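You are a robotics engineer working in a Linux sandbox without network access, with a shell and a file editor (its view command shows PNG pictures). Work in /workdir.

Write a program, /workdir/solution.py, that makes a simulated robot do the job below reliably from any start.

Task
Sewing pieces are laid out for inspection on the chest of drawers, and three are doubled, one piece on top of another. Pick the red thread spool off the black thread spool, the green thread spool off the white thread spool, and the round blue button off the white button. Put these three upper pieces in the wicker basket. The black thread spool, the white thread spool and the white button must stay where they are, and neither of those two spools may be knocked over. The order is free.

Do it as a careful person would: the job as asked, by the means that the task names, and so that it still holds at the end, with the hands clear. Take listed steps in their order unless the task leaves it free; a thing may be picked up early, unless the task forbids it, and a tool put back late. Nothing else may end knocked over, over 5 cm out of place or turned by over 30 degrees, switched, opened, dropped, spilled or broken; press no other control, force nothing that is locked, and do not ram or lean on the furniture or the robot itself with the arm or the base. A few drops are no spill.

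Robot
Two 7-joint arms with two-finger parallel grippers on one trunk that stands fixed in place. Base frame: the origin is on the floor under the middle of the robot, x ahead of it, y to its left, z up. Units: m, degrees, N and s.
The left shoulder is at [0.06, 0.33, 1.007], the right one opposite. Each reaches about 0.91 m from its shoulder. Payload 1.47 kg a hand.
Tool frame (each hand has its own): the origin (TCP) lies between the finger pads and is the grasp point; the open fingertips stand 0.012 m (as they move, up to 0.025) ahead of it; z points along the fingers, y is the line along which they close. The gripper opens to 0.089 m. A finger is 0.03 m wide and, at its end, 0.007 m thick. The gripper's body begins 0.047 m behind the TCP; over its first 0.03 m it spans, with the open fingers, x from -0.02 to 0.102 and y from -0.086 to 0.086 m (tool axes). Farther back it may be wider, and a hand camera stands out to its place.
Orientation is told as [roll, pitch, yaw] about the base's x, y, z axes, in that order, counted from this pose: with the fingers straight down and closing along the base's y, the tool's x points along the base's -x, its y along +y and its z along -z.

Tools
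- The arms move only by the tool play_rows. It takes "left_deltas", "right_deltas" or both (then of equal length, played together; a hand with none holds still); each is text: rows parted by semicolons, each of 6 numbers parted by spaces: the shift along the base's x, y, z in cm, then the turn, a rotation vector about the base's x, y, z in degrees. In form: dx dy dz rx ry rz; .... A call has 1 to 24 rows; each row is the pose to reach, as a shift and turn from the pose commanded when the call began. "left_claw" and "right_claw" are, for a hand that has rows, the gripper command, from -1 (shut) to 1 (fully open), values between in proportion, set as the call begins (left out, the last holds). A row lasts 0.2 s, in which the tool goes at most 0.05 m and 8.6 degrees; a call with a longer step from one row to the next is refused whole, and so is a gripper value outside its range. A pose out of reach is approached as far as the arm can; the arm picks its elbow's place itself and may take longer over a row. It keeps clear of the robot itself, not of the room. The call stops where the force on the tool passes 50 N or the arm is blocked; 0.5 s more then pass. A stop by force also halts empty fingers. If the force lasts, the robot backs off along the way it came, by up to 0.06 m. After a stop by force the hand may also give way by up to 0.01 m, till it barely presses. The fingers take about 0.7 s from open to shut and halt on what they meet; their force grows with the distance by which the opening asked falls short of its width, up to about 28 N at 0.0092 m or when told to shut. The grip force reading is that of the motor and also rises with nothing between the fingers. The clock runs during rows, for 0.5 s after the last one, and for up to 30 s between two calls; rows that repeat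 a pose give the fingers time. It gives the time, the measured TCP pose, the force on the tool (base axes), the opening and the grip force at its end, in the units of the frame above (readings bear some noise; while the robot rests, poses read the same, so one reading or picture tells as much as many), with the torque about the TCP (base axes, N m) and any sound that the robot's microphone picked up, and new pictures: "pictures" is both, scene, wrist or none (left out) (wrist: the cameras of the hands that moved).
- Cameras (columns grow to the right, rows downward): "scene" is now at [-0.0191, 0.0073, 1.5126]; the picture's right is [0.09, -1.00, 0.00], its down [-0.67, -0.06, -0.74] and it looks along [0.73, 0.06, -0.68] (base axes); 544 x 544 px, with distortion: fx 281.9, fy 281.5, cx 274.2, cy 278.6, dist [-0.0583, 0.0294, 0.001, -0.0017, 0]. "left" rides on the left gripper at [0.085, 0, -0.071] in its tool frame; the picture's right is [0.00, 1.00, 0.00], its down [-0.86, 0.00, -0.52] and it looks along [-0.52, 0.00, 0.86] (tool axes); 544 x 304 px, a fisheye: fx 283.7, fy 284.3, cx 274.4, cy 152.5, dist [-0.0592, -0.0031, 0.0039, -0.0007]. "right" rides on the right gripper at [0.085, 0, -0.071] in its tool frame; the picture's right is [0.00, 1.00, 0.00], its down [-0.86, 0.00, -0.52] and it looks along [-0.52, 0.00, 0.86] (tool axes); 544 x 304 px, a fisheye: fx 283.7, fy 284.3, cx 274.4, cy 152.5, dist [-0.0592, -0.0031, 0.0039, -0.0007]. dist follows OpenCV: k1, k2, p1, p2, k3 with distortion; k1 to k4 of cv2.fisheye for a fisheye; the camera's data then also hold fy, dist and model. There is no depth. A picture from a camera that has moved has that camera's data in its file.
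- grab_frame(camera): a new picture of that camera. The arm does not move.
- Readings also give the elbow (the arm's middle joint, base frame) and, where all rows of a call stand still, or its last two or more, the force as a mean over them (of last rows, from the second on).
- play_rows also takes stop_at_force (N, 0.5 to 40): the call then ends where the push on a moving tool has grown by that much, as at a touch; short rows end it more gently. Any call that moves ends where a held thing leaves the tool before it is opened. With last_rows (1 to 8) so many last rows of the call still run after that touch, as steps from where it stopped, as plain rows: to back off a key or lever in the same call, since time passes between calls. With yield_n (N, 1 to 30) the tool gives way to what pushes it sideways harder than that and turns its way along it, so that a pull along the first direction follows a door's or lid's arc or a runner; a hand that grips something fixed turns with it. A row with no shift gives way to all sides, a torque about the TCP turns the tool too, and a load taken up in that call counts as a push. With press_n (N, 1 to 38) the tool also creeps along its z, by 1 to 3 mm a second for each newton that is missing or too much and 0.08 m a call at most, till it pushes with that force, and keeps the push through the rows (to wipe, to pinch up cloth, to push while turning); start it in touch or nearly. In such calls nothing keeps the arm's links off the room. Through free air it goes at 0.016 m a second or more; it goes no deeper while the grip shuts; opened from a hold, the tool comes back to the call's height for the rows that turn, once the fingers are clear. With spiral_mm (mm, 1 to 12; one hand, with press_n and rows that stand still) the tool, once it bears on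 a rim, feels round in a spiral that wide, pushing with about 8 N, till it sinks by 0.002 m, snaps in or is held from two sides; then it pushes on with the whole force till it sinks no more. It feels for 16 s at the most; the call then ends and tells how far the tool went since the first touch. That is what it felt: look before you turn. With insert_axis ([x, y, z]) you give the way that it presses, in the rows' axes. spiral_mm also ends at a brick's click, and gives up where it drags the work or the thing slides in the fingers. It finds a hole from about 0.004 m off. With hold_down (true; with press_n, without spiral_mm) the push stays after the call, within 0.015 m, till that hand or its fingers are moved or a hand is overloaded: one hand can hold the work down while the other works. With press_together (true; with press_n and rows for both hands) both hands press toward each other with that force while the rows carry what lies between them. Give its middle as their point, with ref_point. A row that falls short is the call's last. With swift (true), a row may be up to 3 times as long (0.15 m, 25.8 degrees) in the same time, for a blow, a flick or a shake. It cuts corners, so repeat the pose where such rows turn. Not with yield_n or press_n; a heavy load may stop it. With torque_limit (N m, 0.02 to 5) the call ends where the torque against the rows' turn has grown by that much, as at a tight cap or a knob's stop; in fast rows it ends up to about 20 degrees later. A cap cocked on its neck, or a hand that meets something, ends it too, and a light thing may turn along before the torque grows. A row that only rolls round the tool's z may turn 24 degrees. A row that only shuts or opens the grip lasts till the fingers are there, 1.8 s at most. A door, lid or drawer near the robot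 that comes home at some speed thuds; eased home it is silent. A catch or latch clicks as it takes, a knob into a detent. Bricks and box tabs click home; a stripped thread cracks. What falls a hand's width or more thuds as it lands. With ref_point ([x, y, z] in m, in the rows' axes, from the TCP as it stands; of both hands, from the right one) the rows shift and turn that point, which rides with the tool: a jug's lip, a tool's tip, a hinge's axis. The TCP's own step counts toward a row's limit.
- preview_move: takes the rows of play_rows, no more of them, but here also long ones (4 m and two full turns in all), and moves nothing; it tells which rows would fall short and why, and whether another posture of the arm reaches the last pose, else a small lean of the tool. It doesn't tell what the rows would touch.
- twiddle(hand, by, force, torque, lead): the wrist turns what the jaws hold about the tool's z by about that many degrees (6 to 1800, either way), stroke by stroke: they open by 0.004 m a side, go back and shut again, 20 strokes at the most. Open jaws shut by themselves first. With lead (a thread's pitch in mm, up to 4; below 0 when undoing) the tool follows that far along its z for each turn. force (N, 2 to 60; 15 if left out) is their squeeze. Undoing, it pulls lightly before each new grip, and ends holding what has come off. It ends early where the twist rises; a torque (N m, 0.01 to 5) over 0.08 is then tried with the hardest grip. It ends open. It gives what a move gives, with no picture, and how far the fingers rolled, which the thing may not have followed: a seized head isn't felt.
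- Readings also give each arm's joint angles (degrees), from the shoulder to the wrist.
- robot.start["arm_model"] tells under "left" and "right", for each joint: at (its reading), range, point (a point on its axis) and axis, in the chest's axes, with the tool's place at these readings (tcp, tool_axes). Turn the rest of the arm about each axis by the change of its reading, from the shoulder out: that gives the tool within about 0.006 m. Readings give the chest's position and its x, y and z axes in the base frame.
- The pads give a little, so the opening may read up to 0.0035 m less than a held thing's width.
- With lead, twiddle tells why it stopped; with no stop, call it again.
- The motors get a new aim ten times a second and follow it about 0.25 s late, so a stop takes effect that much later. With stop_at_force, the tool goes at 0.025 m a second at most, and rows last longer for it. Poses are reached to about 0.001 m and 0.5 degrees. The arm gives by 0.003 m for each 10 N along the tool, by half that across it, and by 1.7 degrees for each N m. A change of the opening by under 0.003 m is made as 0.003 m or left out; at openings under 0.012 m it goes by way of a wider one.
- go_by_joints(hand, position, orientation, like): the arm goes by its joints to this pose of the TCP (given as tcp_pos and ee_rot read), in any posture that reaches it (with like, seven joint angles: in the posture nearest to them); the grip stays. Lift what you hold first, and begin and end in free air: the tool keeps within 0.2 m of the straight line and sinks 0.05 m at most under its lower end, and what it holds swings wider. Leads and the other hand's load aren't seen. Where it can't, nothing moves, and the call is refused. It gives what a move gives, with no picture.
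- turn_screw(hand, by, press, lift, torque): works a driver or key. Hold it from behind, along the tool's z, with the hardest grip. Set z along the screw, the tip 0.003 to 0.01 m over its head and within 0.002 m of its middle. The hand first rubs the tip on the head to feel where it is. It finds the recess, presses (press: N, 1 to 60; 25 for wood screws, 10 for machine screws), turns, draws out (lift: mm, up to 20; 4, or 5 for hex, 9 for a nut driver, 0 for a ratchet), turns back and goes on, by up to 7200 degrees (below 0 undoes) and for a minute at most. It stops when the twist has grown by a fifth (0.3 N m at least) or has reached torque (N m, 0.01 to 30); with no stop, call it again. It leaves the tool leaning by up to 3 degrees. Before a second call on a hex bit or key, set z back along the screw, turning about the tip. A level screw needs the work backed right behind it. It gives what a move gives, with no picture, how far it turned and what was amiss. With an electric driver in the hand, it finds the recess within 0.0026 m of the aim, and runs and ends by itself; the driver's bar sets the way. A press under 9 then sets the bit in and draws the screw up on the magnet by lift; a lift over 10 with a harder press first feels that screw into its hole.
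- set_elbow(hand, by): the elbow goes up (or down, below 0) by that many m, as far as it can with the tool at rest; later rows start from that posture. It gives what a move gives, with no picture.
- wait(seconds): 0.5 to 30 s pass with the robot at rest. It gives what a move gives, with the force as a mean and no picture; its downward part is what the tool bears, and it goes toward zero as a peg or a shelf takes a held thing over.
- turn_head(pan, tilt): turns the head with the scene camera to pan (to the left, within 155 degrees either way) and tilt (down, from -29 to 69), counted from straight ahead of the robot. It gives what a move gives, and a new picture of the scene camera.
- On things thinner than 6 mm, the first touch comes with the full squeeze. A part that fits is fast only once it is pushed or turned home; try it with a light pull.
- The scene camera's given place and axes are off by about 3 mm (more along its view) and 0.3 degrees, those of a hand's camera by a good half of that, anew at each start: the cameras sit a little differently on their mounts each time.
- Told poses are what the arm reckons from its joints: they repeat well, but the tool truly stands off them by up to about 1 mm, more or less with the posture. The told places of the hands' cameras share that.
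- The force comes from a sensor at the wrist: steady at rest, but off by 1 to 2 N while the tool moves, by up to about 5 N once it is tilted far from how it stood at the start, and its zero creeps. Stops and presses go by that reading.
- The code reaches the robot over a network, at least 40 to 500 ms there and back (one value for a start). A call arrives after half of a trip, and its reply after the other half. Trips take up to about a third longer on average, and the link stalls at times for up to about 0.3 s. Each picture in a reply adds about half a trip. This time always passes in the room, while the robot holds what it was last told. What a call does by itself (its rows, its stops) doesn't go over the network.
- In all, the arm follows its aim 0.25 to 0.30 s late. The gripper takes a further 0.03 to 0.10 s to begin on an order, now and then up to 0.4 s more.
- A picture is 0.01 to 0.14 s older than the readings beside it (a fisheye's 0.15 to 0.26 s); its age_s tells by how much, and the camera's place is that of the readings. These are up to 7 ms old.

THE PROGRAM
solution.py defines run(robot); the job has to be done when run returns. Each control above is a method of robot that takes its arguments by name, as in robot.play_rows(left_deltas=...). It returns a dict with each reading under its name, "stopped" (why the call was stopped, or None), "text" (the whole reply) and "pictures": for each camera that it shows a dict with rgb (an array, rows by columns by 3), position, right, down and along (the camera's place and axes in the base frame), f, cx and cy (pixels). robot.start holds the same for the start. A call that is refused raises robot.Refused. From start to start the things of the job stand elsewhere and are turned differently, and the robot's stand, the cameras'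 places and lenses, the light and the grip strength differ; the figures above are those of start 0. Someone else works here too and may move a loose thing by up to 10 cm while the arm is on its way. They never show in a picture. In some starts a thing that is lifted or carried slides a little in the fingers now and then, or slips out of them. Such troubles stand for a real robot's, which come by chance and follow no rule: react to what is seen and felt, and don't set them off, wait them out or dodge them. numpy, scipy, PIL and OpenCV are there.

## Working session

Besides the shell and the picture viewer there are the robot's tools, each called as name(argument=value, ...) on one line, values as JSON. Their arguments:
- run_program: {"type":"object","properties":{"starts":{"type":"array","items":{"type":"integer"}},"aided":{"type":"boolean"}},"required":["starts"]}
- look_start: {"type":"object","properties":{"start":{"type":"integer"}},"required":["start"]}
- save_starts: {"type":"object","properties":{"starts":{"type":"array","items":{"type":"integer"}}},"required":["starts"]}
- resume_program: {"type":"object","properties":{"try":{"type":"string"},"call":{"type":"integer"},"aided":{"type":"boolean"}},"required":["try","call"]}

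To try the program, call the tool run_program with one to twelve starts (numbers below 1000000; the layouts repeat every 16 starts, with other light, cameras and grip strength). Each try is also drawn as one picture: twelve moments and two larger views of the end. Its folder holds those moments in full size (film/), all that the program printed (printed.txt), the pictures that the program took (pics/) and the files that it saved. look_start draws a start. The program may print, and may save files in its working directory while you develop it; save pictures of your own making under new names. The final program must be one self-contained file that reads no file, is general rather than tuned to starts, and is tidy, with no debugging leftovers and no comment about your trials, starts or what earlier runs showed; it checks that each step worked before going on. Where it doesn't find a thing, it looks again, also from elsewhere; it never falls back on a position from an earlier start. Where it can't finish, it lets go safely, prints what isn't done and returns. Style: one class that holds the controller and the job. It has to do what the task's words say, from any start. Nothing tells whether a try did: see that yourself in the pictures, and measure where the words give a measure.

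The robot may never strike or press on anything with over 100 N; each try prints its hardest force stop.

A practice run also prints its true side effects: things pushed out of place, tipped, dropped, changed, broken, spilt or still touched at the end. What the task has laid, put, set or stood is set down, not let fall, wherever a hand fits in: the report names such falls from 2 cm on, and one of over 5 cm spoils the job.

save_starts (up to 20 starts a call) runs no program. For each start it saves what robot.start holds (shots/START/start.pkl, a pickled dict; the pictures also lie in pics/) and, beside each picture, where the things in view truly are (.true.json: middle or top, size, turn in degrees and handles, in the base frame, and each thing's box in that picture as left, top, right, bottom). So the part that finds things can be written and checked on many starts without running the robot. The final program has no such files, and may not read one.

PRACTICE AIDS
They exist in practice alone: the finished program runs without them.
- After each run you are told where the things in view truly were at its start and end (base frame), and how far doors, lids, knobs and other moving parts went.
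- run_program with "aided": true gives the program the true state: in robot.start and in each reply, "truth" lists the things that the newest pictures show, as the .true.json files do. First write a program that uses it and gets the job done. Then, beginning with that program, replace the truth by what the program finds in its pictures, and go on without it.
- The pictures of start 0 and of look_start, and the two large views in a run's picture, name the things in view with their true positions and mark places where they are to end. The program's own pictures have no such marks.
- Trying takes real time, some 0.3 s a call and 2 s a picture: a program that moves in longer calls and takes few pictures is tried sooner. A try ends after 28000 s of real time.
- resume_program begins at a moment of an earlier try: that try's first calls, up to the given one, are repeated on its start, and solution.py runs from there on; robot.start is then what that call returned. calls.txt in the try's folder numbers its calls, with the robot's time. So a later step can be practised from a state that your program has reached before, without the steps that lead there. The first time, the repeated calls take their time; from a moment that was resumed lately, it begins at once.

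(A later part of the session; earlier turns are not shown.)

View /workdir/dev/right0.png

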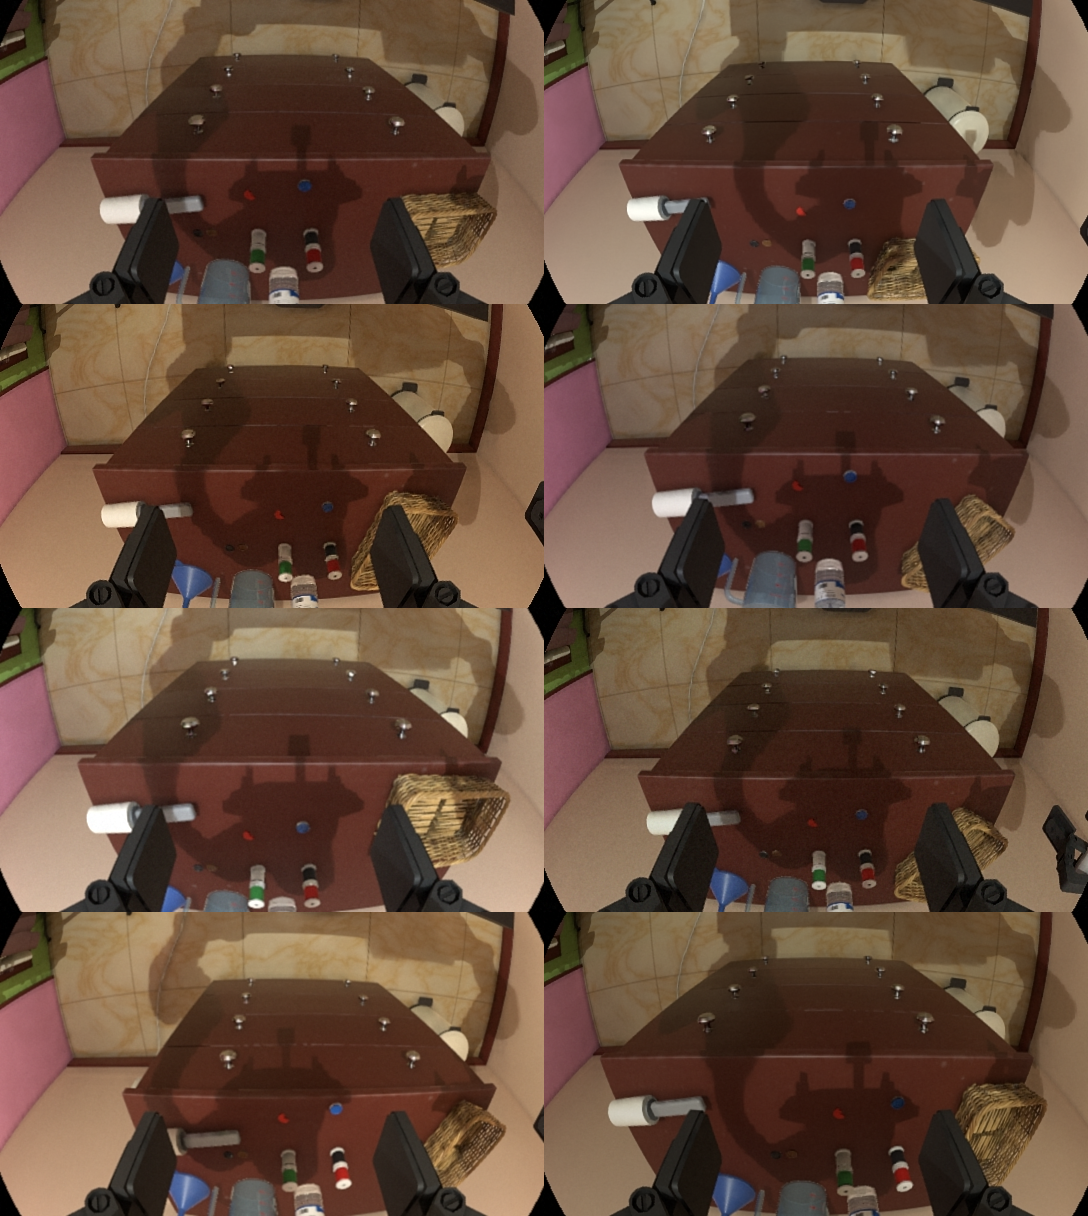

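View /workdir/dev/scene3.png

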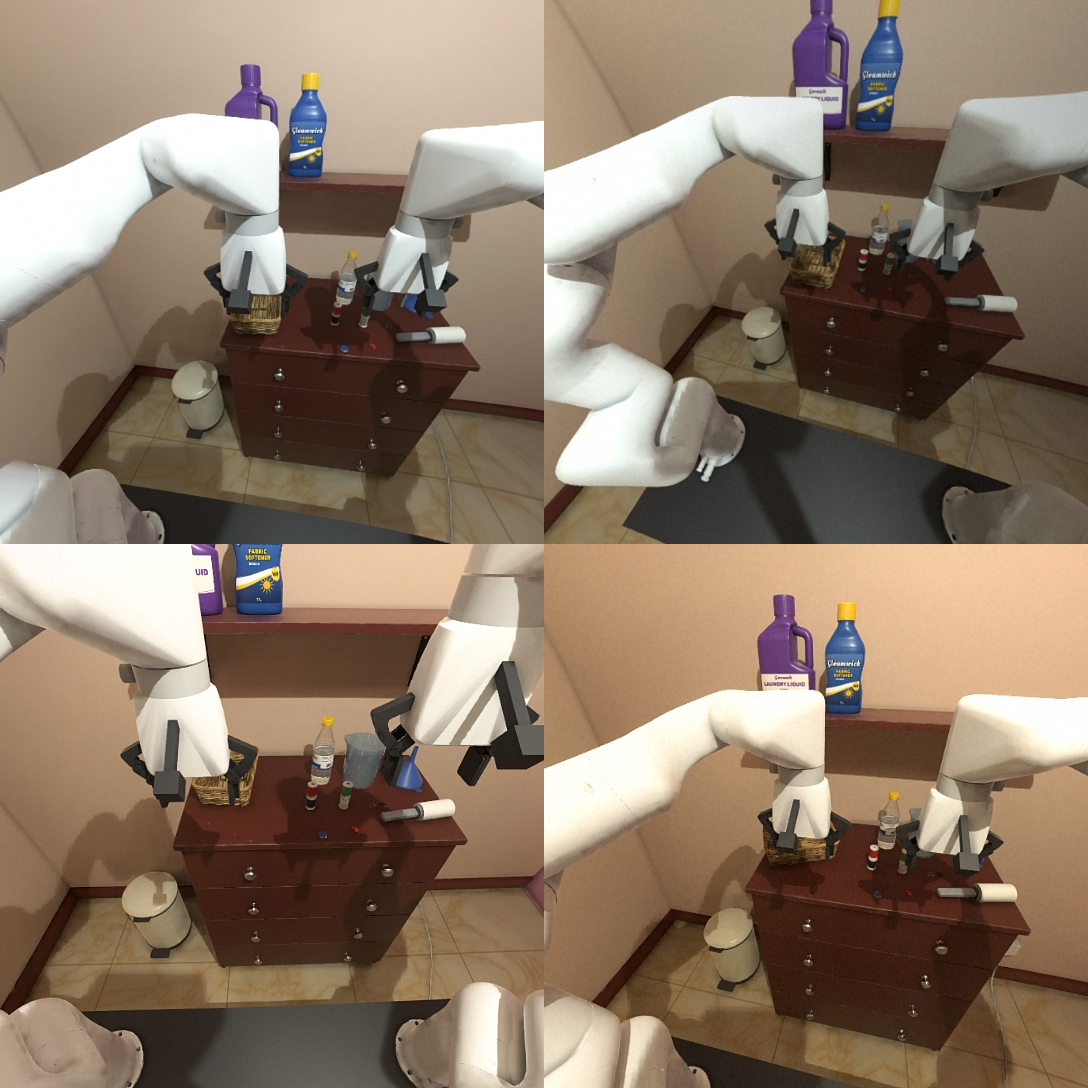

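```bash
cd /workdir; cat > dev/cam.py <<'E'
import numpy as np, cv2, pickle, json
def KD(p):
    K=np.array([[p['f'],0,p['cx']],[0,p['fy'],p['cy']],[0,0,1.]])
    return K,np.array(p['dist'],float)
def rot(p): return np.array([p['right'],p['down'],p['along']],float)
def project(p,P):
    P=np.asarray(P,float); sh=P.shape[:-1]
    c=(P.reshape(-1,3)-np.array(p['position']))@rot(p).T
    K,D=KD(p)
    if p['model']=='fisheye':
        r=np.hypot(c[:,0],c[:,1]); th=np.arctan2(r,c[:,2]); t2=th*th
        td=th*(1+t2*(D[0]+t2*(D[1]+t2*(D[2]+t2*D[3]))))
        s=td/np.maximum(r,1e-9)
        uv=np.c_[K[0,0]*s*c[:,0]+K[0,2],K[1,1]*s*c[:,1]+K[1,2]]
    else:
        uv=cv2.projectPoints(c,np.zeros(3),np.zeros(3),K,D)[0].reshape(-1,2)
    return uv.reshape(sh+(2,))
def rays(p,uv):
    uv=np.asarray(uv,float).reshape(-1,1,2); K,D=KD(p)
    n=(cv2.fisheye.undistortPoints(uv,K,D) if p['model']=='fisheye' else cv2.undistortPoints(uv,K,D)).reshape(-1,2)
    d=np.c_[n,np.ones(len(n))]@rot(p)
    return d/np.linalg.norm(d,axis=1,keepdims=True)
def onplane(p,uv,z):
    d=rays(p,uv); o=np.array(p['position'])
    return o+d*((z-o[2])/d[:,2])[:,None]
def ortho(p,x0,x1,y0,y1,z,res):
    xs=np.arange(x1,x0,-res); ys=np.arange(y1,y0,-res)
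    X,Y=np.meshgrid(xs,ys,indexing='ij')
    uv=project(p,np.dstack([X,Y,np.full_like(X,z)])).astype(np.float32)
    return cv2.remap(p['rgb'],uv[...,0],uv[...,1],cv2.INTER_CUBIC)
def load(i): return pickle.load(open(f'/workdir/shots/{i}/start.pkl','rb'))
E
cd dev; python3 -c "
from cam import *
from PIL import Image
p=load(14)['pictures']['scene']
Image.fromarray(cv2.resize(p['rgb'][20:330,150:500],None,fx=3,fy=3,interpolation=cv2.INTER_CUBIC)).save('a.png')
print(onplane(p,[[175,301],[466,301],[419,211],[260,211]],0.95))
p=load(5)['pictures']['scene']
print(onplane(p,[[184,327],[433,330]],0.95))
"
```

```text
[[ 0.49875945  0.23994165  0.95      ]
 [ 0.47325937 -0.52856882  0.95      ]
 [ 0.93597688 -0.58766574  0.95      ]
 [ 0.94765764  0.01978563  0.95      ]]
[[ 0.47593771  0.29286552  0.95      ]
 [ 0.47554113 -0.48679104  0.95      ]]
```

View /workdir/dev/a.png

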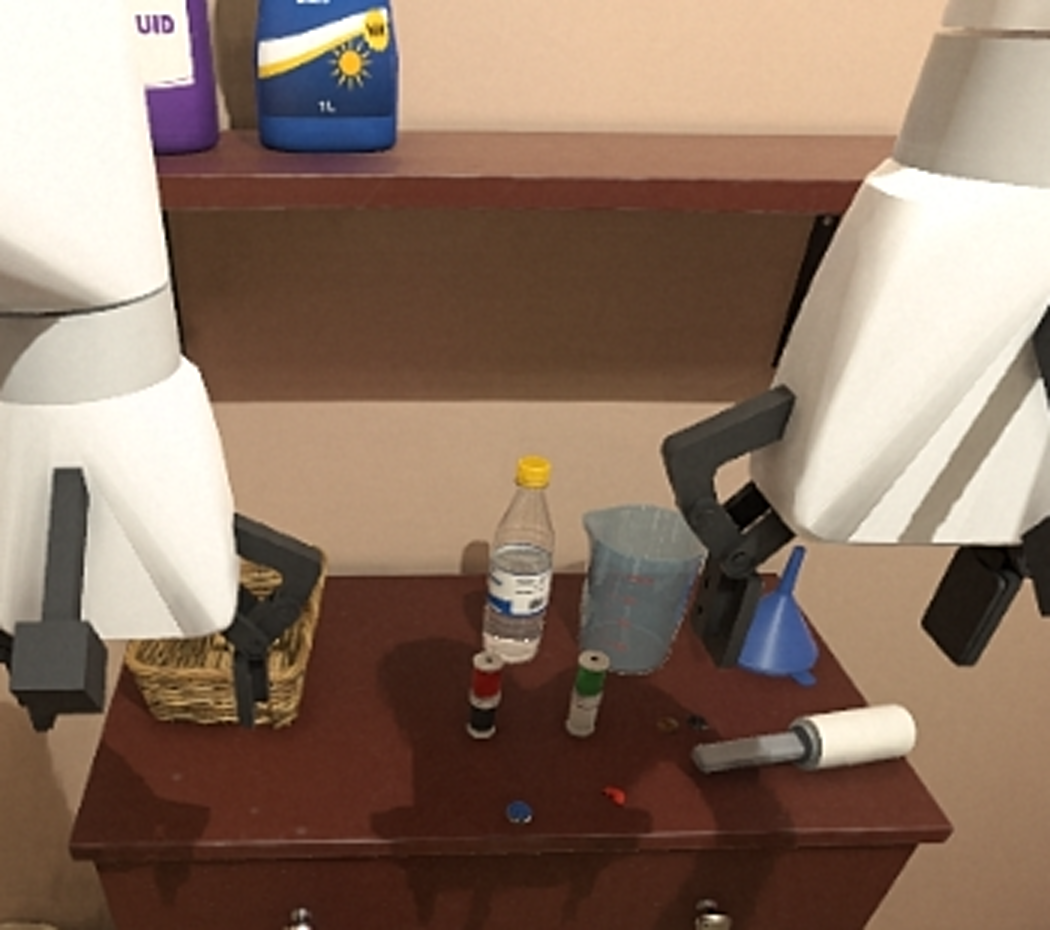

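```bash
cd /workdir/dev; python3 -c "
from cam import *
p=load(14)['pictures']['scene']
o=p['position']
d=rays(p,[[150+600/3,20+133/3]])[0]
for xw in (0.94,0.96,0.98):
    q=o+d*(xw-o[0])/d[0]; print('back',q)
    print('front',onplane(p,[[150+600/3,20+177/3]],q[2]))
print('bottle foot',onplane(p,[[150+515/3,20+655/3]],0.95))
print('jug foot',onplane(p,[[150+625/3,20+670/3]],0.95))
print('funnel',onplane(p,[[150+780/3,20+670/3]],0.95))
"

```

```text
back [ 0.94       -0.24150882  1.40790104]
front [[ 0.70137851 -0.18643782  1.40790104]]
back [ 0.96       -0.24649075  1.40575441]
front [[ 0.71640049 -0.19027089  1.40575441]]
back [ 0.98       -0.25147268  1.40360777]
front [[ 0.73142247 -0.19410395  1.40360777]]
bottle foot [[ 0.76535992 -0.18486748  0.95      ]]
jug foot [[ 0.7346314  -0.30058889  0.95      ]]
funnel [[ 0.73082561 -0.47272494  0.95      ]]
```

```bash
cd /workdir/dev; cat > kin.py <<'E'
import numpy as np
from scipy.spatial.transform import Rotation as Rot
R0=np.diag([-1.,1,-1])
def tool_axes(az,tilt,roll=180):
    return (Rot.from_euler('z',az,degrees=True)*Rot.from_euler('y',-tilt,degrees=True)*Rot.from_euler('z',roll,degrees=True)).as_matrix()@R0
class Arm:
    def __init__(s,start,hand):
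        m=start['arm_model'][hand]
        s.at=np.radians(m['at']); s.rng=np.radians(m['range'])
        C=np.array(start['chest axes']).T; c=np.array(start['chest position'])
        s.pt=np.array(m['point'])@C.T+c; s.ax=np.array(m['axis'])@C.T
        s.ax/=np.linalg.norm(s.ax,axis=1,keepdims=True)
        s.tcp=C@np.array(m['tcp'])+c; s.R=C@np.array(m['tool_axes']).T
    def fk(s,q):
        R=np.eye(3); t=np.zeros(3); pts=[]; axs=[]
        for i in range(7):
            pts.append(R@s.pt[i]+t); axs.append(R@s.ax[i])
            Ri=Rot.from_rotvec(s.ax[i]*(q[i]-s.at[i])).as_matrix()
            t=R@(s.pt[i]-Ri@s.pt[i])+t; R=R@Ri
        return R@s.tcp+t,R@s.R,np.array(pts),np.array(axs)
E
python3 -c "
from kin import *; from cam import *
s=load(0)
for h in ('left','right'):
    a=Arm(s,h)
    q=a.at.copy()
    for q4 in range(120,182,5):
        q[3]=np.radians(q4); p,R,pts,axs=a.fk(q); print(q4,round(np.linalg.norm(pts[4]-pts[0]),4),end='; ')
    p,R,pts,axs=a.fk(np.zeros(7)); print(); print(p.round(3),R.round(2),pts.round(3),axs.round(2))
print(tool_axes(0,30).round(2))
import json
for i in range(16):
    th={}
    for c in ['scene','right','left']:
        for t in json.load(open(f'../shots/{i}/pics/000_{c}.true.json'))['things']:
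            th[(t['name'],tuple(t['centre']))]=t
    sp=sorted([k[1] for k in th if k[0]=='thread spool' and k[1][2]>1],key=lambda c:c[1])
    b=[k[1] for k in th if k[0]=='button' and k[1][2]>.954][0]
    k=[k[1] for k in th if k[0]=='peg basket'][0]
    print(i,*['%s: green %.3f red %.3f button %.3f basket %.3f |'%((h,)+tuple(np.hypot(p[0]-.06,p[1]-y) for p in (sp[0],sp[1],b,k))) for h,y in (('L',.33),('R',-.33))])
"

```

```text
120 0.4314; 125 0.41; 130 0.3879; 135 0.3651; 140 0.3416; 145 0.3176; 150 0.293; 155 0.2679; 160 0.2425; 165 0.2167; 170 0.1908; 175 0.1648; 180 0.1391; 
[-0.041  0.33   1.889] [[-1. -0.  0.]
 [ 0. -1. -0.]
 [ 0. -0.  1.]] [[ 0.06   0.33   1.007]
 [ 0.06   0.33   1.007]
 [ 0.06   0.33   1.3  ]
 [ 0.113  0.33   1.3  ]
 [ 0.035  0.33   1.642]
 [ 0.035  0.33   1.642]
 [-0.041  0.33   1.739]] [[ 0.  0. -1.]
 [ 0.  1.  0.]
 [ 0.  0. -1.]
 [ 0.  1.  0.]
 [-0.  0. -1.]
 [ 0.  1.  0.]
 [-0.  0. -1.]]
120 0.4315; 125 0.4101; 130 0.388; 135 0.3652; 140 0.3417; 145 0.3176; 150 0.293; 155 0.268; 160 0.2425; 165 0.2168; 170 0.1909; 175 0.1649; 180 0.1392; 
[-0.041 -0.33   1.889] [[-1. -0. -0.]
 [ 0. -1.  0.]
 [-0.  0.  1.]] [[ 0.06  -0.33   1.007]
 [ 0.06  -0.33   1.007]
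 [ 0.06  -0.33   1.3  ]
 [ 0.112 -0.33   1.3  ]
 [ 0.035 -0.33   1.642]
 [ 0.035 -0.33   1.642]
 [-0.041 -0.33   1.739]] [[ 0.  0.  1.]
 [ 0.  1.  0.]
 [-0.  0.  1.]
 [ 0.  1. -0.]
 [-0.  0.  1.]
 [ 0.  1. -0.]
 [-0.  0.  1.]]
[[ 0.87 -0.    0.5 ]
 [-0.   -1.    0.  ]
 [ 0.5  -0.   -0.87]]
0 L: green 0.819 red 0.754 button 0.677 basket 0.613 | R: green 0.605 red 0.630 button 0.510 basket 0.744 |
1 L: green 0.781 red 0.727 button 0.637 basket 0.727 | R: green 0.660 red 0.697 button 0.581 basket 0.843 |
2 L: green 0.759 red 0.708 button 0.615 basket 0.622 | R: green 0.673 red 0.714 button 0.600 basket 0.770 |
3 L: green 0.815 red 0.750 button 0.673 basket 0.686 | R: green 0.600 red 0.625 button 0.505 basket 0.780 |
4 L: green 0.843 red 0.786 button 0.699 basket 0.554 | R: green 0.688 red 0.716 button 0.597 basket 0.709 |
5 L: green 0.776 red 0.722 button 0.632 basket 0.649 | R: green 0.663 red 0.701 button 0.585 basket 0.804 |
6 L: green 0.805 red 0.746 button 0.662 basket 0.639 | R: green 0.641 red 0.671 button 0.553 basket 0.822 |
7 L: green 0.736 red 0.689 button 0.592 basket 0.600 | R: green 0.689 red 0.736 button 0.624 basket 0.807 |
8 L: green 0.764 red 0.713 button 0.620 basket 0.553 | R: green 0.670 red 0.710 button 0.595 basket 0.727 |
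9 L: green 0.794 red 0.738 button 0.651 basket 0.607 | R: green 0.654 red 0.688 button 0.571 basket 0.774 |
10 L: green 0.754 red 0.704 button 0.610 basket 0.618 | R: green 0.676 red 0.718 button 0.605 basket 0.775 |
11 L: green 0.811 red 0.752 button 0.667 basket 0.613 | R: green 0.648 red 0.678 button 0.559 basket 0.789 |
12 L: green 0.801 red 0.735 button 0.660 basket 0.620 | R: green 0.582 red 0.607 button 0.487 basket 0.763 |
13 L: green 0.749 red 0.700 button 0.605 basket 0.605 | R: green 0.679 red 0.723 button 0.610 basket 0.789 |
14 L: green 0.803 red 0.736 button 0.661 basket 0.727 | R: green 0.584 red 0.609 button 0.489 basket 0.828 |
15 L: green 0.757 red 0.701 button 0.613 basket 0.653 | R: green 0.633 red 0.672 button 0.557 basket 0.852 |
```

```bash
cd /workdir/dev; cat > base.py <<'E'
import numpy as np, pickle, cv2
from scipy.spatial.transform import Rotation as Rot
R0=np.diag([-1.,1,-1])
def tool_axes(az,tilt,roll=180):
    return (Rot.from_euler('z',az,degrees=True)*Rot.from_euler('y',-tilt,degrees=True)*Rot.from_euler('z',roll,degrees=True)).as_matrix()@R0
class P:
    def __init__(s,robot):
        s.r=robot; s.s=robot.start; s.log=[]; s.truth={}
        s.note(robot.start,'start')
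    def note(s,rep,tag):
        s.s=rep; s.log.append((tag,dict(rep)))
        tr=rep.get('truth')
        return rep
    def pose(s,h):
        return np.array(s.s[h+'_tcp_pos']),Rot.from_euler('xyz',s.s[h+'_ee_rot'],degrees=True).as_matrix()@R0
    def move(s,h,p,R=None,step=.04,turn=8,tag='',**kw):
        p0,Ra=s.pose(h); R=Ra if R is None else R
        d=np.array(p)-p0; w=Rot.from_matrix(R@Ra.T).as_rotvec(degrees=True)
        n=max(1,int(np.ceil(max(np.linalg.norm(d)/step,np.linalg.norm(w)/turn))))
        if n>22:
            s.move(h,p0+d/2,Rot.from_rotvec(w/2,degrees=True).as_matrix()@Ra,step,turn,tag)
            return s.move(h,p,R,step,turn,tag,**kw)
        rows=[np.r_[d*100,w]*k/n for k in range(1,n+1)]; rows+=[rows[-1]]
        rep=s.r.play_rows(**{h+'_deltas':';'.join(' '.join('%.3f'%v for v in r) for r in rows)},**kw)
        s.note(rep,tag)
        pp,RR=s.pose(h)
        print(tag,h,'t',rep['time'],'err mm',((pp-p)*1000).round(1),'deg',np.degrees(Rot.from_matrix(RR@R.T).magnitude()).round(2),rep['stopped'],rep[h+'_joint angles'],rep[h+'_contact_force'],rep[h+'_gripper_width'],rep[h+'_grasp_force'])
        return rep
    def save(s): pickle.dump(s.log,open('log.pkl','wb'))
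E
cat base.py - > ../solution.py <<'E'
def run(robot):
    b=P(robot)
    print(type(robot.start.get('truth')),str(robot.start.get('truth'))[:300])
    b.move('right',[.33,-.42,1.22],tool_axes(0,0,-80),tag='park')
    b.move('left',[.33,.40,1.22],tool_axes(0,0,80),tag='park')
    b.move('right',[.36,-.42,1.20],tool_axes(20,30),tag='park')
    rep=b.move('left',[.36,.42,1.20],tool_axes(-20,30),tag='park')
    print(rep['text'])
    rep=b.note(robot.turn_head(pan=0,tilt=35),'scene'); print(rep['text'],rep.keys())
    b.move('left',[.45,.2,1.20],tool_axes(-20,80),tag='shelf',pictures='wrist')
    b.move('left',[.50,.2,1.28],tool_axes(-0,100),tag='shelf',pictures='both')
    b.move('left',[.50,.0,1.15],tool_axes(-35,55),tag='over',pictures='both')
    b.move('left',[.60,.15,1.13],tool_axes(-20,35),tag='basket',pictures='both')
    b.move('left',[.62,.14,1.07],tool_axes(-20,35),tag='basket',pictures='both')
    b.move('left',[.61,-.09,1.09],tool_axes(-38,45),tag='red',pictures='both')
    b.move('left',[.635,-.113,1.06],tool_axes(-38,45),tag='red',pictures='both')
    b.move('left',[.535,-.145,1.05],tool_axes(-45,20),tag='button',pictures='both')
    b.move('left',[.535,-.145,1.00],tool_axes(-45,20),tag='button',pictures='both',left_claw=-0.2)
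    b.move('left',[.45,.1,1.15],tool_axes(-30,35),tag='back')
    rep=b.note(robot.grab_frame(camera='left'),'grab'); print(rep['text'],rep.keys())
    rep=robot.preview_move(left_deltas='10 0 0 0 0 0;50 0 0 0 0 0'); print(rep)
    b.save()
E
```

```text
(no output)
```

run_program(starts=[0], aided=true)

```text
start 0: the program ran to its end; ended at 38 s after 17 calls; force stops 0; side effects: none; picture: runs/002_start0/film.png
truly, at the start (base frame, m): button middle [0.537, -0.15, 0.955], turned 180.0 degrees; peg basket middle [0.641, 0.134, 0.99], turned -94.0 degrees; thread spool middle [0.657, -0.13, 1.014], turned 180.0 degrees; thread spool middle [0.657, -0.23, 1.014], turned 180.0 degrees; thread spool middle [0.657, -0.13, 0.971], turned 180.0 degrees; thread spool middle [0.657, -0.23, 0.971], turned 180.0 degrees; clothes peg middle [0.626, 0.09, 0.963], turned 89.0 degrees; sprung jaw of the clothes peg middle [0.631, 0.169, 0.963], turned to -0.0 degrees (shut 0.0, open 16.0); sprung jaw of the clothes peg middle [0.633, 0.096, 0.963], turned to -0.0 degrees (shut 0.0, open 16.0); broken half button middle [0.559, -0.243, 0.952], turned -150.0 degrees; clothes peg middle [0.638, 0.174, 0.963], turned -94.0 degrees; clothes peg middle [0.644, 0.091, 0.963], turned 85.0 degrees; sprung jaw of the clothes peg middle [0.651, 0.096, 0.963], turned to -0.0 degrees (shut 0.0, open 16.0); clothes peg middle [0.649, 0.174, 0.963], turned 87.0 degrees; sprung jaw of the clothes peg middle [0.656, 0.179, 0.963], turned to -0.0 degrees (shut 0.0, open 16.0); clothes peg middle [0.661, 0.088, 0.963], turned 89.0 degrees
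truly, at the end (base frame, m): button middle [0.537, -0.15, 0.955], turned 180.0 degrees; peg basket middle [0.641, 0.134, 0.99], turned -94.0 degrees; thread spool middle [0.657, -0.13, 1.014], turned 180.0 degrees; thread spool middle [0.657, -0.23, 1.014], turned 180.0 degrees; thread spool middle [0.657, -0.13, 0.971], turned 180.0 degrees; thread spool middle [0.657, -0.23, 0.971], turned 180.0 degrees; clothes peg middle [0.582, 0.093, 0.963], turned -95.0 degrees; sprung jaw of the clothes peg middle [0.592, 0.082, 0.963], turned to -0.0 degrees (shut 0.0, open 16.0); clothes peg middle [0.599, 0.088, 0.963], turned -93.0 degrees; clothes peg middle [0.61, 0.091, 0.963], turned 85.0 degrees; sprung jaw of the clothes peg middle [0.588, 0.19, 0.963], turned to -0.0 degrees (shut 0.0, open 16.0); sprung jaw of the clothes peg middle [0.617, 0.096, 0.963], turned to -0.0 degrees (shut 0.0, open 16.0); clothes peg middle [0.598, 0.182, 0.963], turned 89.0 degrees; clothes peg middle [0.626, 0.09, 0.963], turned 89.0 degrees; sprung jaw of the clothes peg middle [0.605, 0.187, 0.963], turned to -0.0 degrees (shut 0.0, open 16.0); sprung jaw of the clothes peg middle [0.614, 0.171, 0.963], turned to -0.0 degrees (shut 0.0, open 16.0)
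truly, parts that move: sprung jaw of the clothes peg turns from 0 (shut) to 16 (open) degrees: -0 at the start, -0 to -0 on the way, -0 at the end; sprung jaw of the clothes peg turns from 0 (shut) to 16 (open) degrees: -0 at the start, -0 to -0 on the way, -0 at the end; sprung jaw of the clothes peg turns from 0 (shut) to 16 (open) degrees: -0 at the start, -0 to -0 on the way, -0 at the end; sprung jaw of the clothes peg turns from 0 (shut) to 16 (open) degrees: -0 at the start, -0 to -0 on the way, -0 at the end; roll of the lint roller turns from 0 (shut) to 360 (open) degrees: -0 at the start, -0 to -0 on the way, -0 at the end; sprung jaw of the clothes peg turns from 0 (shut) to 16 (open) degrees: -0 at the start, -0 to -0 on the way, -0 at the end; sprung jaw of the clothes peg turns from 0 (shut) to 16 (open) degrees: -0 at the start, -0 to -0 on the way, -0 at the end; sprung jaw of the clothes peg turns from 0 (shut) to 16 (open) degrees: -0 at the start, -0 to -0 on the way, -0 at the end
7, -0.15, 0.955], 'size': [0.022, 0.021, 0.004], 'yaw': 180.0, 'tilt': 0, 'foot_top_z': [0.954, 0.957]}, {'name': 'peg basket', 'centre': [0.641, 0.134, 0.99], 'size': [0.26, 0.18, 0.08], 'yaw': -94.0, 'tilt': 0, 'foot_top_z': [0.95, 1.03]}, {'name': 'thread spool', 'centre': [0.657, -0.13, 1.014], 'size': [0.028, 0.028, 0.043], 'yaw': 180.0, 'tilt': 0, 'foot_top_z': [0.993, 1.036]}, {'name': 'thread spool', 'centre': [0.657, -0.23, 1.014], 'size': [0.028, 0.028, 0.043], 'yaw': 180.0, 'tilt': 0, 'foot_top_z': [0.993, 1.036]}, {'name': 'thread spool', 'centre': [0.657, -0.13, 0.971], 'size': [0.028, 0.028, 0.043], 'yaw': 180.0, 'tilt': 0, 'foot_top_z': [0.95, 0.993]}, {'name': 'thread spool', 'centre': [0.657, -0.23, 0.971], 'size': [0.028, 0.028, 0.043], 'yaw': 180.0, 'tilt':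 0, 'foot_top_z': [0.95, 0.993]}, {'name': 'clothes peg', 'centre': [0.582, 0.093, 0.963], 'size': [0.072, 0.006, 0.01], 'yaw': -95.0, 'tilt': 0, 'foot_top_z': [0.958, 0.968]}, {'name': 'sprung jaw of the clothes peg', 'centre': [0.592, 0.082, 0.963], 'moves': 'turns', 'axis': [0.0, 0.0, -1.0], 'pivot': [0.596, 0.092, 0.963], 'now': -0.0, 'shut_open': [0.0, 16.0]}, {'name': 'clothes peg', 'centre': [0.599, 0.088, 0.963], 'size': [0.072, 0.006, 0.01], 'yaw': -93.0, 'tilt': 0, 'foot_top_z': [0.958, 0.968]}, {'name': 'clothes peg', 'centre': [0.61, 0.091, 0.963], 'size': [0.072, 0.006, 0.01], 'yaw': 85.0, 'tilt': 0, 'foot_top_z': [0.958, 0.968]}, {'name': 'sprung jaw of the clothes peg', 'centre': [0.588, 0.19, 0.963], 'moves': 'turns', 'axis': [0.0, 0.0, -1.0], 'pivot': [0.584, 0.181, 0.963], 'now': -0.0, 'shut_open': [0.0, 16.0]}, {'name': 'sprung jaw of the clothes peg', 'centre': [0.617, 0.096, 0.963], 'moves': 'turns', 'axis': [0.0, 0.0, -1.0], 'pivot': [0.612, 0.087, 0.963], 'now': -0.0, 'shut_open': [0.0, 16.0]}, {'name': 'clothes peg', 'centre': [0.598, 0.182, 0.963], 'size': [0.072, 0.006, 0.01], 'yaw': 89.0, 'tilt': 0, 'foot_top_z': [0.958, 0.968]}, {'name': 'clothes peg', 'centre': [0.626, 0.09, 0.963], 'size': [0.072, 0.006, 0.01], 'yaw': 89.0, 'tilt': 0, 'foot_top_z': [0.958, 0.968]}, {'name': 'sprung jaw of the clothes peg', 'centre': [0.605, 0.187, 0.963], 'moves': 'turns', 'axis': [0.0, 0.0, -1.0], 'pivot': [0.601, 0.178, 0.963], 'now': -0.0, 'shut_open': [0.0, 16.0]}, {'name': 'sprung jaw of the clothes peg', 'centre': [0.614, 0.171, 0.963], 'moves': 'turns', 'axis': [0.0, 0.0, -1.0], 'pivot': [0.618, 0.18, 0.963], 'now': -0.0, 'shut_open': [0.0, 16.0]}], 'pictures': {}}
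```

```bash
cd /workdir; ls -R runs/002_start0; cut -c1-400 runs/002_start0/printed.txt; cat runs/002_start0/calls.txt | cut -c1-150
```

```text
runs/002_start0:
calls.txt
film
film.png
log.pkl
pics
printed.txt
solution.py

runs/002_start0/film:
00_0s.png
01_6s.png
02_13s.png
03_14s.png
04_19s.png
05_22s.png
06_26s.png
07_28s.png
08_30s.png
09_32s.png
10_34s.png
11_38s.png

runs/002_start0/pics:
000_left.json
000_left.png
000_right.json
000_right.png
000_scene.json
000_scene.png
007_scene.json
007_scene.png
008_left.json
008_left.png
009_left.json
009_left.png
009_scene.json
009_scene.png
010_left.json
010_left.png
010_scene.json
010_scene.png
011_left.json
011_left.png
011_scene.json
011_scene.png
012_left.json
012_left.png
012_scene.json
012_scene.png
013_left.json
013_left.png
013_scene.json
013_scene.png
014_left.json
014_left.png
014_scene.json
014_scene.png
015_left.json
015_left.png
015_scene.json
015_scene.png
016_left.json
016_left.png
016_scene.json
016_scene.png
018_left.json
018_left.png
<class 'list'> [{'name': 'button', 'centre': [0.537, -0.15, 0.955], 'size': [0.022, 0.021, 0.004], 'yaw': 180.0, 'tilt': 0, 'foot_top_z': [0.954, 0.957]}, {'name': 'peg basket', 'centre': [0.641, 0.134, 0.99], 'size': [0.26, 0.18, 0.08], 'yaw': -94.0, 'tilt': 0, 'foot_top_z': [0.95, 1.03]}, {'name': 'thread spool'
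park right t 2.9 err mm [-0.2  0.1  0.5] deg 0.28 None [41.4, -38.5, -30.5, 99.7, -19.9, 113.1, -91.5] [0.0, 0.8, 0.2] 0.0888 0.1
park left t 6.2 err mm [-0.6  1.   0.1] deg 0.3 None [20.7, -33.0, -19.6, 101.4, -11.0, 109.5, -100.0] [0.2, -0.3, 0.1] 0.0888 0.0
park right t 9.4 err mm [ 0.1 -0.1 -0.2] deg 0.36 None [12.5, -52.0, -22.6, 125.1, -4.7, 77.2, -26.3] [0.0, 0.5, 0.1] 0.0888 0.0
park left t 12.7 err mm [ 0.4 -0.5 -0.1] deg 0.1 None [-4.9, -47.7, -14.7, 125.3, 7.0, 77.2, -37.5] [0.2, -0.4, -0.1] 0.0888 0.1
time: 12.7
left_tcp_pos: [0.3604, 0.4195, 1.1999]
left_ee_rot: [-0.1, 30.0, 159.9]
left_contact_force: [0.2, -0.4, -0.1]
left_torque: [0.07, 0.02, 0.02]
left_gripper_width: 0.0888
left_grasp_force: 0.1
left_joint angles: [-4.9, -47.7, -14.7, 125.3, 7.0, 77.2, -37.5]
left_elbow: [-0.123, 0.328, 1.242]
right_tcp_pos: [0.3602, -0.4201, 1.1999]
right_ee_rot: [-0.4, 29.9, -160.0]
right_contact_force: [-0.1, 0.1, 0.0]
right_torque: [-0.01, -0.02, -0.02]
right_gripper_width: 0.0888
right_grasp_force: 0.0
right_joint angles: [12.5, -52.0, -22.6, 125.0, -4.7, 77.2, -26.3]
right_elbow: [-0.1319, -0.3931, 1.2261]
left joints allow a turn about the tool's z of: [210.0, -260.0]
chest position: [-0.0001, -0.0002, 1.0069]
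chest axes: [[1.0, 0.0, 0.0], [0.0, 1.0, 0.0], [0.0, 0.0, 1.0]]
head pan, tilt: [5.0, 42.5]
time: 14.1
left_tcp_pos: [0.3604, 0.4196, 1.2]
left_ee_rot: [-0.1, 30.0, 159.8]
left_contact_force: [0.2, -0.3, -0.1]
left_torque: [0.06, 0.03, 0.01]
left_gripper_width: 0.0888
left_grasp_force: 0.1
left_joint angles: [-4.9, -47.7, -14.7, 125.2, 7.0, 77.2, -37.5]
left_elbow: [-0.123, 0.328, 1.242]
right_tcp_pos: [0.3602, -0.4201, 1.1999]
right_ee_rot: [-0.4, 29.9, -160.0]
right_contact_force: [-0.3, 0.2, 0.1]
right_torque: [-0.03, -0.03, -0.02]
right_gripper_width: 0.0888
right_grasp_force: 0.1
right_joint angles: [12.5, -52.0, -22.6, 125.0, -4.7, 77.2, -26.3]
right_elbow: [-0.1319, -0.3931, 1.2261]
chest position: [-0.0001, -0.0002, 1.0069]
chest axes: [[1.0, 0.0, 0.0], [0.0, 1.0, 0.0], [0.0, 0.0, 1.0]]
head pan, tilt: [-0.1, 35.0] dict_keys(['stopped', 'text', 'time', 'left_tcp_pos', 'left_ee_rot', 'left_contact_force', 'left_torque', 'left_gripper_width', 'left_grasp_force', 'left_joint angles', 'left_elbow', 'right_tcp_pos', 'right_ee_rot', 'right_contact_force', 'right_torque', 'right_gripper_width', 'right_grasp_force', 'right_joint angles', 'right_elbow', 'chest position', 'chest axes', 'he
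shelf left t 16.6 err mm [0.1 0.5 0.3] deg 0.41 None [29.0, -49.2, 1.1, 161.2, 38.1, -14.7, -34.6] [0.3, -0.6, 0.1] 0.0888 0.0
shelf left t 18.6 err mm [ 0.1 -0.3 -0.5] deg 0.26 None [16.6, -23.1, 19.5, 145.2, 47.6, -51.5, -31.9] [0.3, -0.7, 0.3] 0.0888 0.1
over left t 21.5 err mm [-0.4  0.5 -0.2] deg 0.52 None [-22.5, -31.0, 54.3, 127.7, 59.3, 22.5, -40.4] [0.2, -0.4, 0.0] 0.0888 0.1
basket left t 23.9 err mm [ 0.5 -0.7  0.4] deg 0.3 None [-55.0, -19.0, 64.5, 111.0, 30.3, 44.8, -22.2] [0.4, -0.4, 0.0] 0.0888 0.0
basket left t 25.6 err mm [-0.2  0.1  0.2] deg 0.47 None [-66.0, -11.1, 81.1, 115.2, 22.1, 33.2, -16.5] [0.1, -0.6, 0.1] 0.0888 0.1
red left t 28.3 err mm [ 0.2  0.3 -0.6] deg 0.4 None [-92.5, -23.2, 122.6, 98.4, 41.6, 26.8, -28.1] [0.0, -0.2, -0.4] 0.0888 0.0
red left t 30.0 err mm [-0.4  0.4 -0.1] deg 0.21 None [-100.5, -31.3, 128.7, 91.2, 47.9, 28.0, -30.5] [0.4, -0.6, 0.2] 0.0888 0.0
button left t 32.1 err mm [-0.2 -0.6  0.1] deg 0.33 None [-96.9, -33.6, 125.4, 77.5, 32.5, 63.1, -16.7] [-0.1, -0.3, 0.0] 0.0888 0.0
button left t 33.8 err mm [0.4 0.  0. ] deg 0.28 None [-95.4, -34.8, 126.1, 84.7, 35.5, 55.8, -19.9] [0.1, -0.3, 0.0] 0.0353 0.1
back left t 36.9 err mm [0.4 0.5 0.1] deg 0.28 None [-92.7, 42.9, 140.6, 126.4, -42.8, 58.3, 31.5] [0.5, -0.4, -0.2] 0.0353 0.0
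taken dict_keys(['stopped', 'text', 'taken', 'truth', 'pictures'])
{'stopped': None, 'text': 'left hand would fall short: row 2 (row 2: the arm is stretched; short by 0.151 m and 0.0 degrees; no clear posture reaches the last pose from here)', 'left hand would fall short': 'row 2 (row 2: the arm is stretched; short by 0.151 m and 0.0 degrees; no clear posture reaches the last pose from here)', 'truth': [{'name': 'button', 'centre': [0.537, -0.15, 0.955], 'size': 
1 2.9 s play_rows
2 6.2 s play_rows
3 9.4 s play_rows
4 12.7 s play_rows
5 14.1 s turn_head
6 16.6 s play_rows
7 18.6 s play_rows
8 21.5 s play_rows
9 23.9 s play_rows
10 25.6 s play_rows
11 28.3 s play_rows
12 30.0 s play_rows
13 32.1 s play_rows
14 33.8 s play_rows
15 36.9 s play_rows
16 37.1 s grab_frame
17 37.5 s preview_move
```

View /workdir/runs/002_start0/film.png

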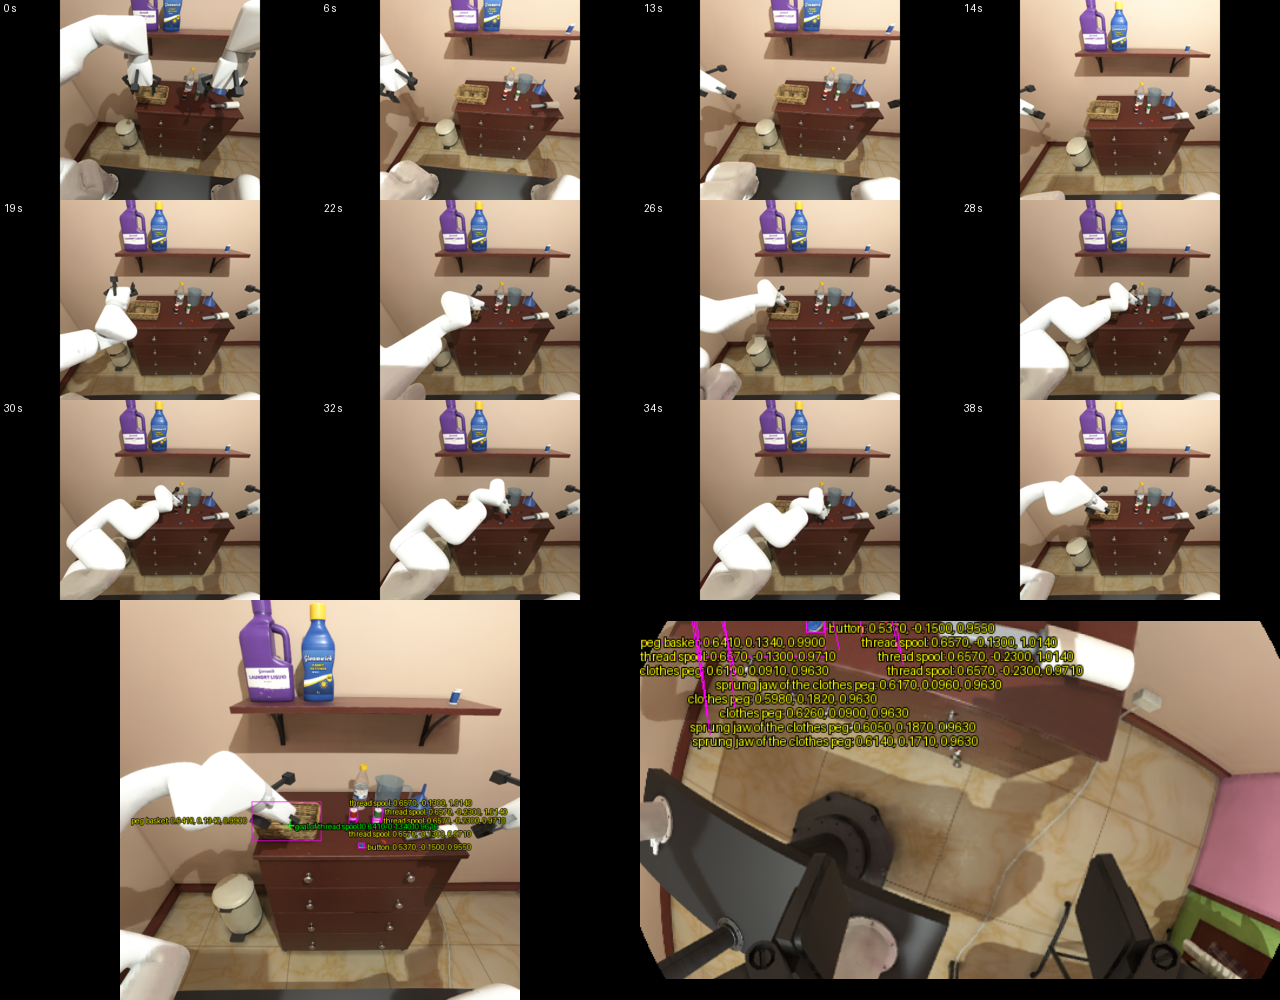

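```bash
cd /workdir/runs/002_start0/pics; python3 -c "
import cv2,numpy as np
ims=[cv2.imread('%03d_left.png'%i) for i in (8,9,10,11,12,13,14,15,16,18)]
cv2.imwrite('/workdir/dev/a.png',np.vstack([np.hstack(ims[2*j:2*j+2]) for j in range(5)]))
a=cv2.imread('007_scene.png'); cv2.imwrite('/workdir/dev/b.png',cv2.resize(a[100:340,130:530],None,fx=3,fy=3,interpolation=cv2.INTER_CUBIC))
"
```

```text
(no output)
```

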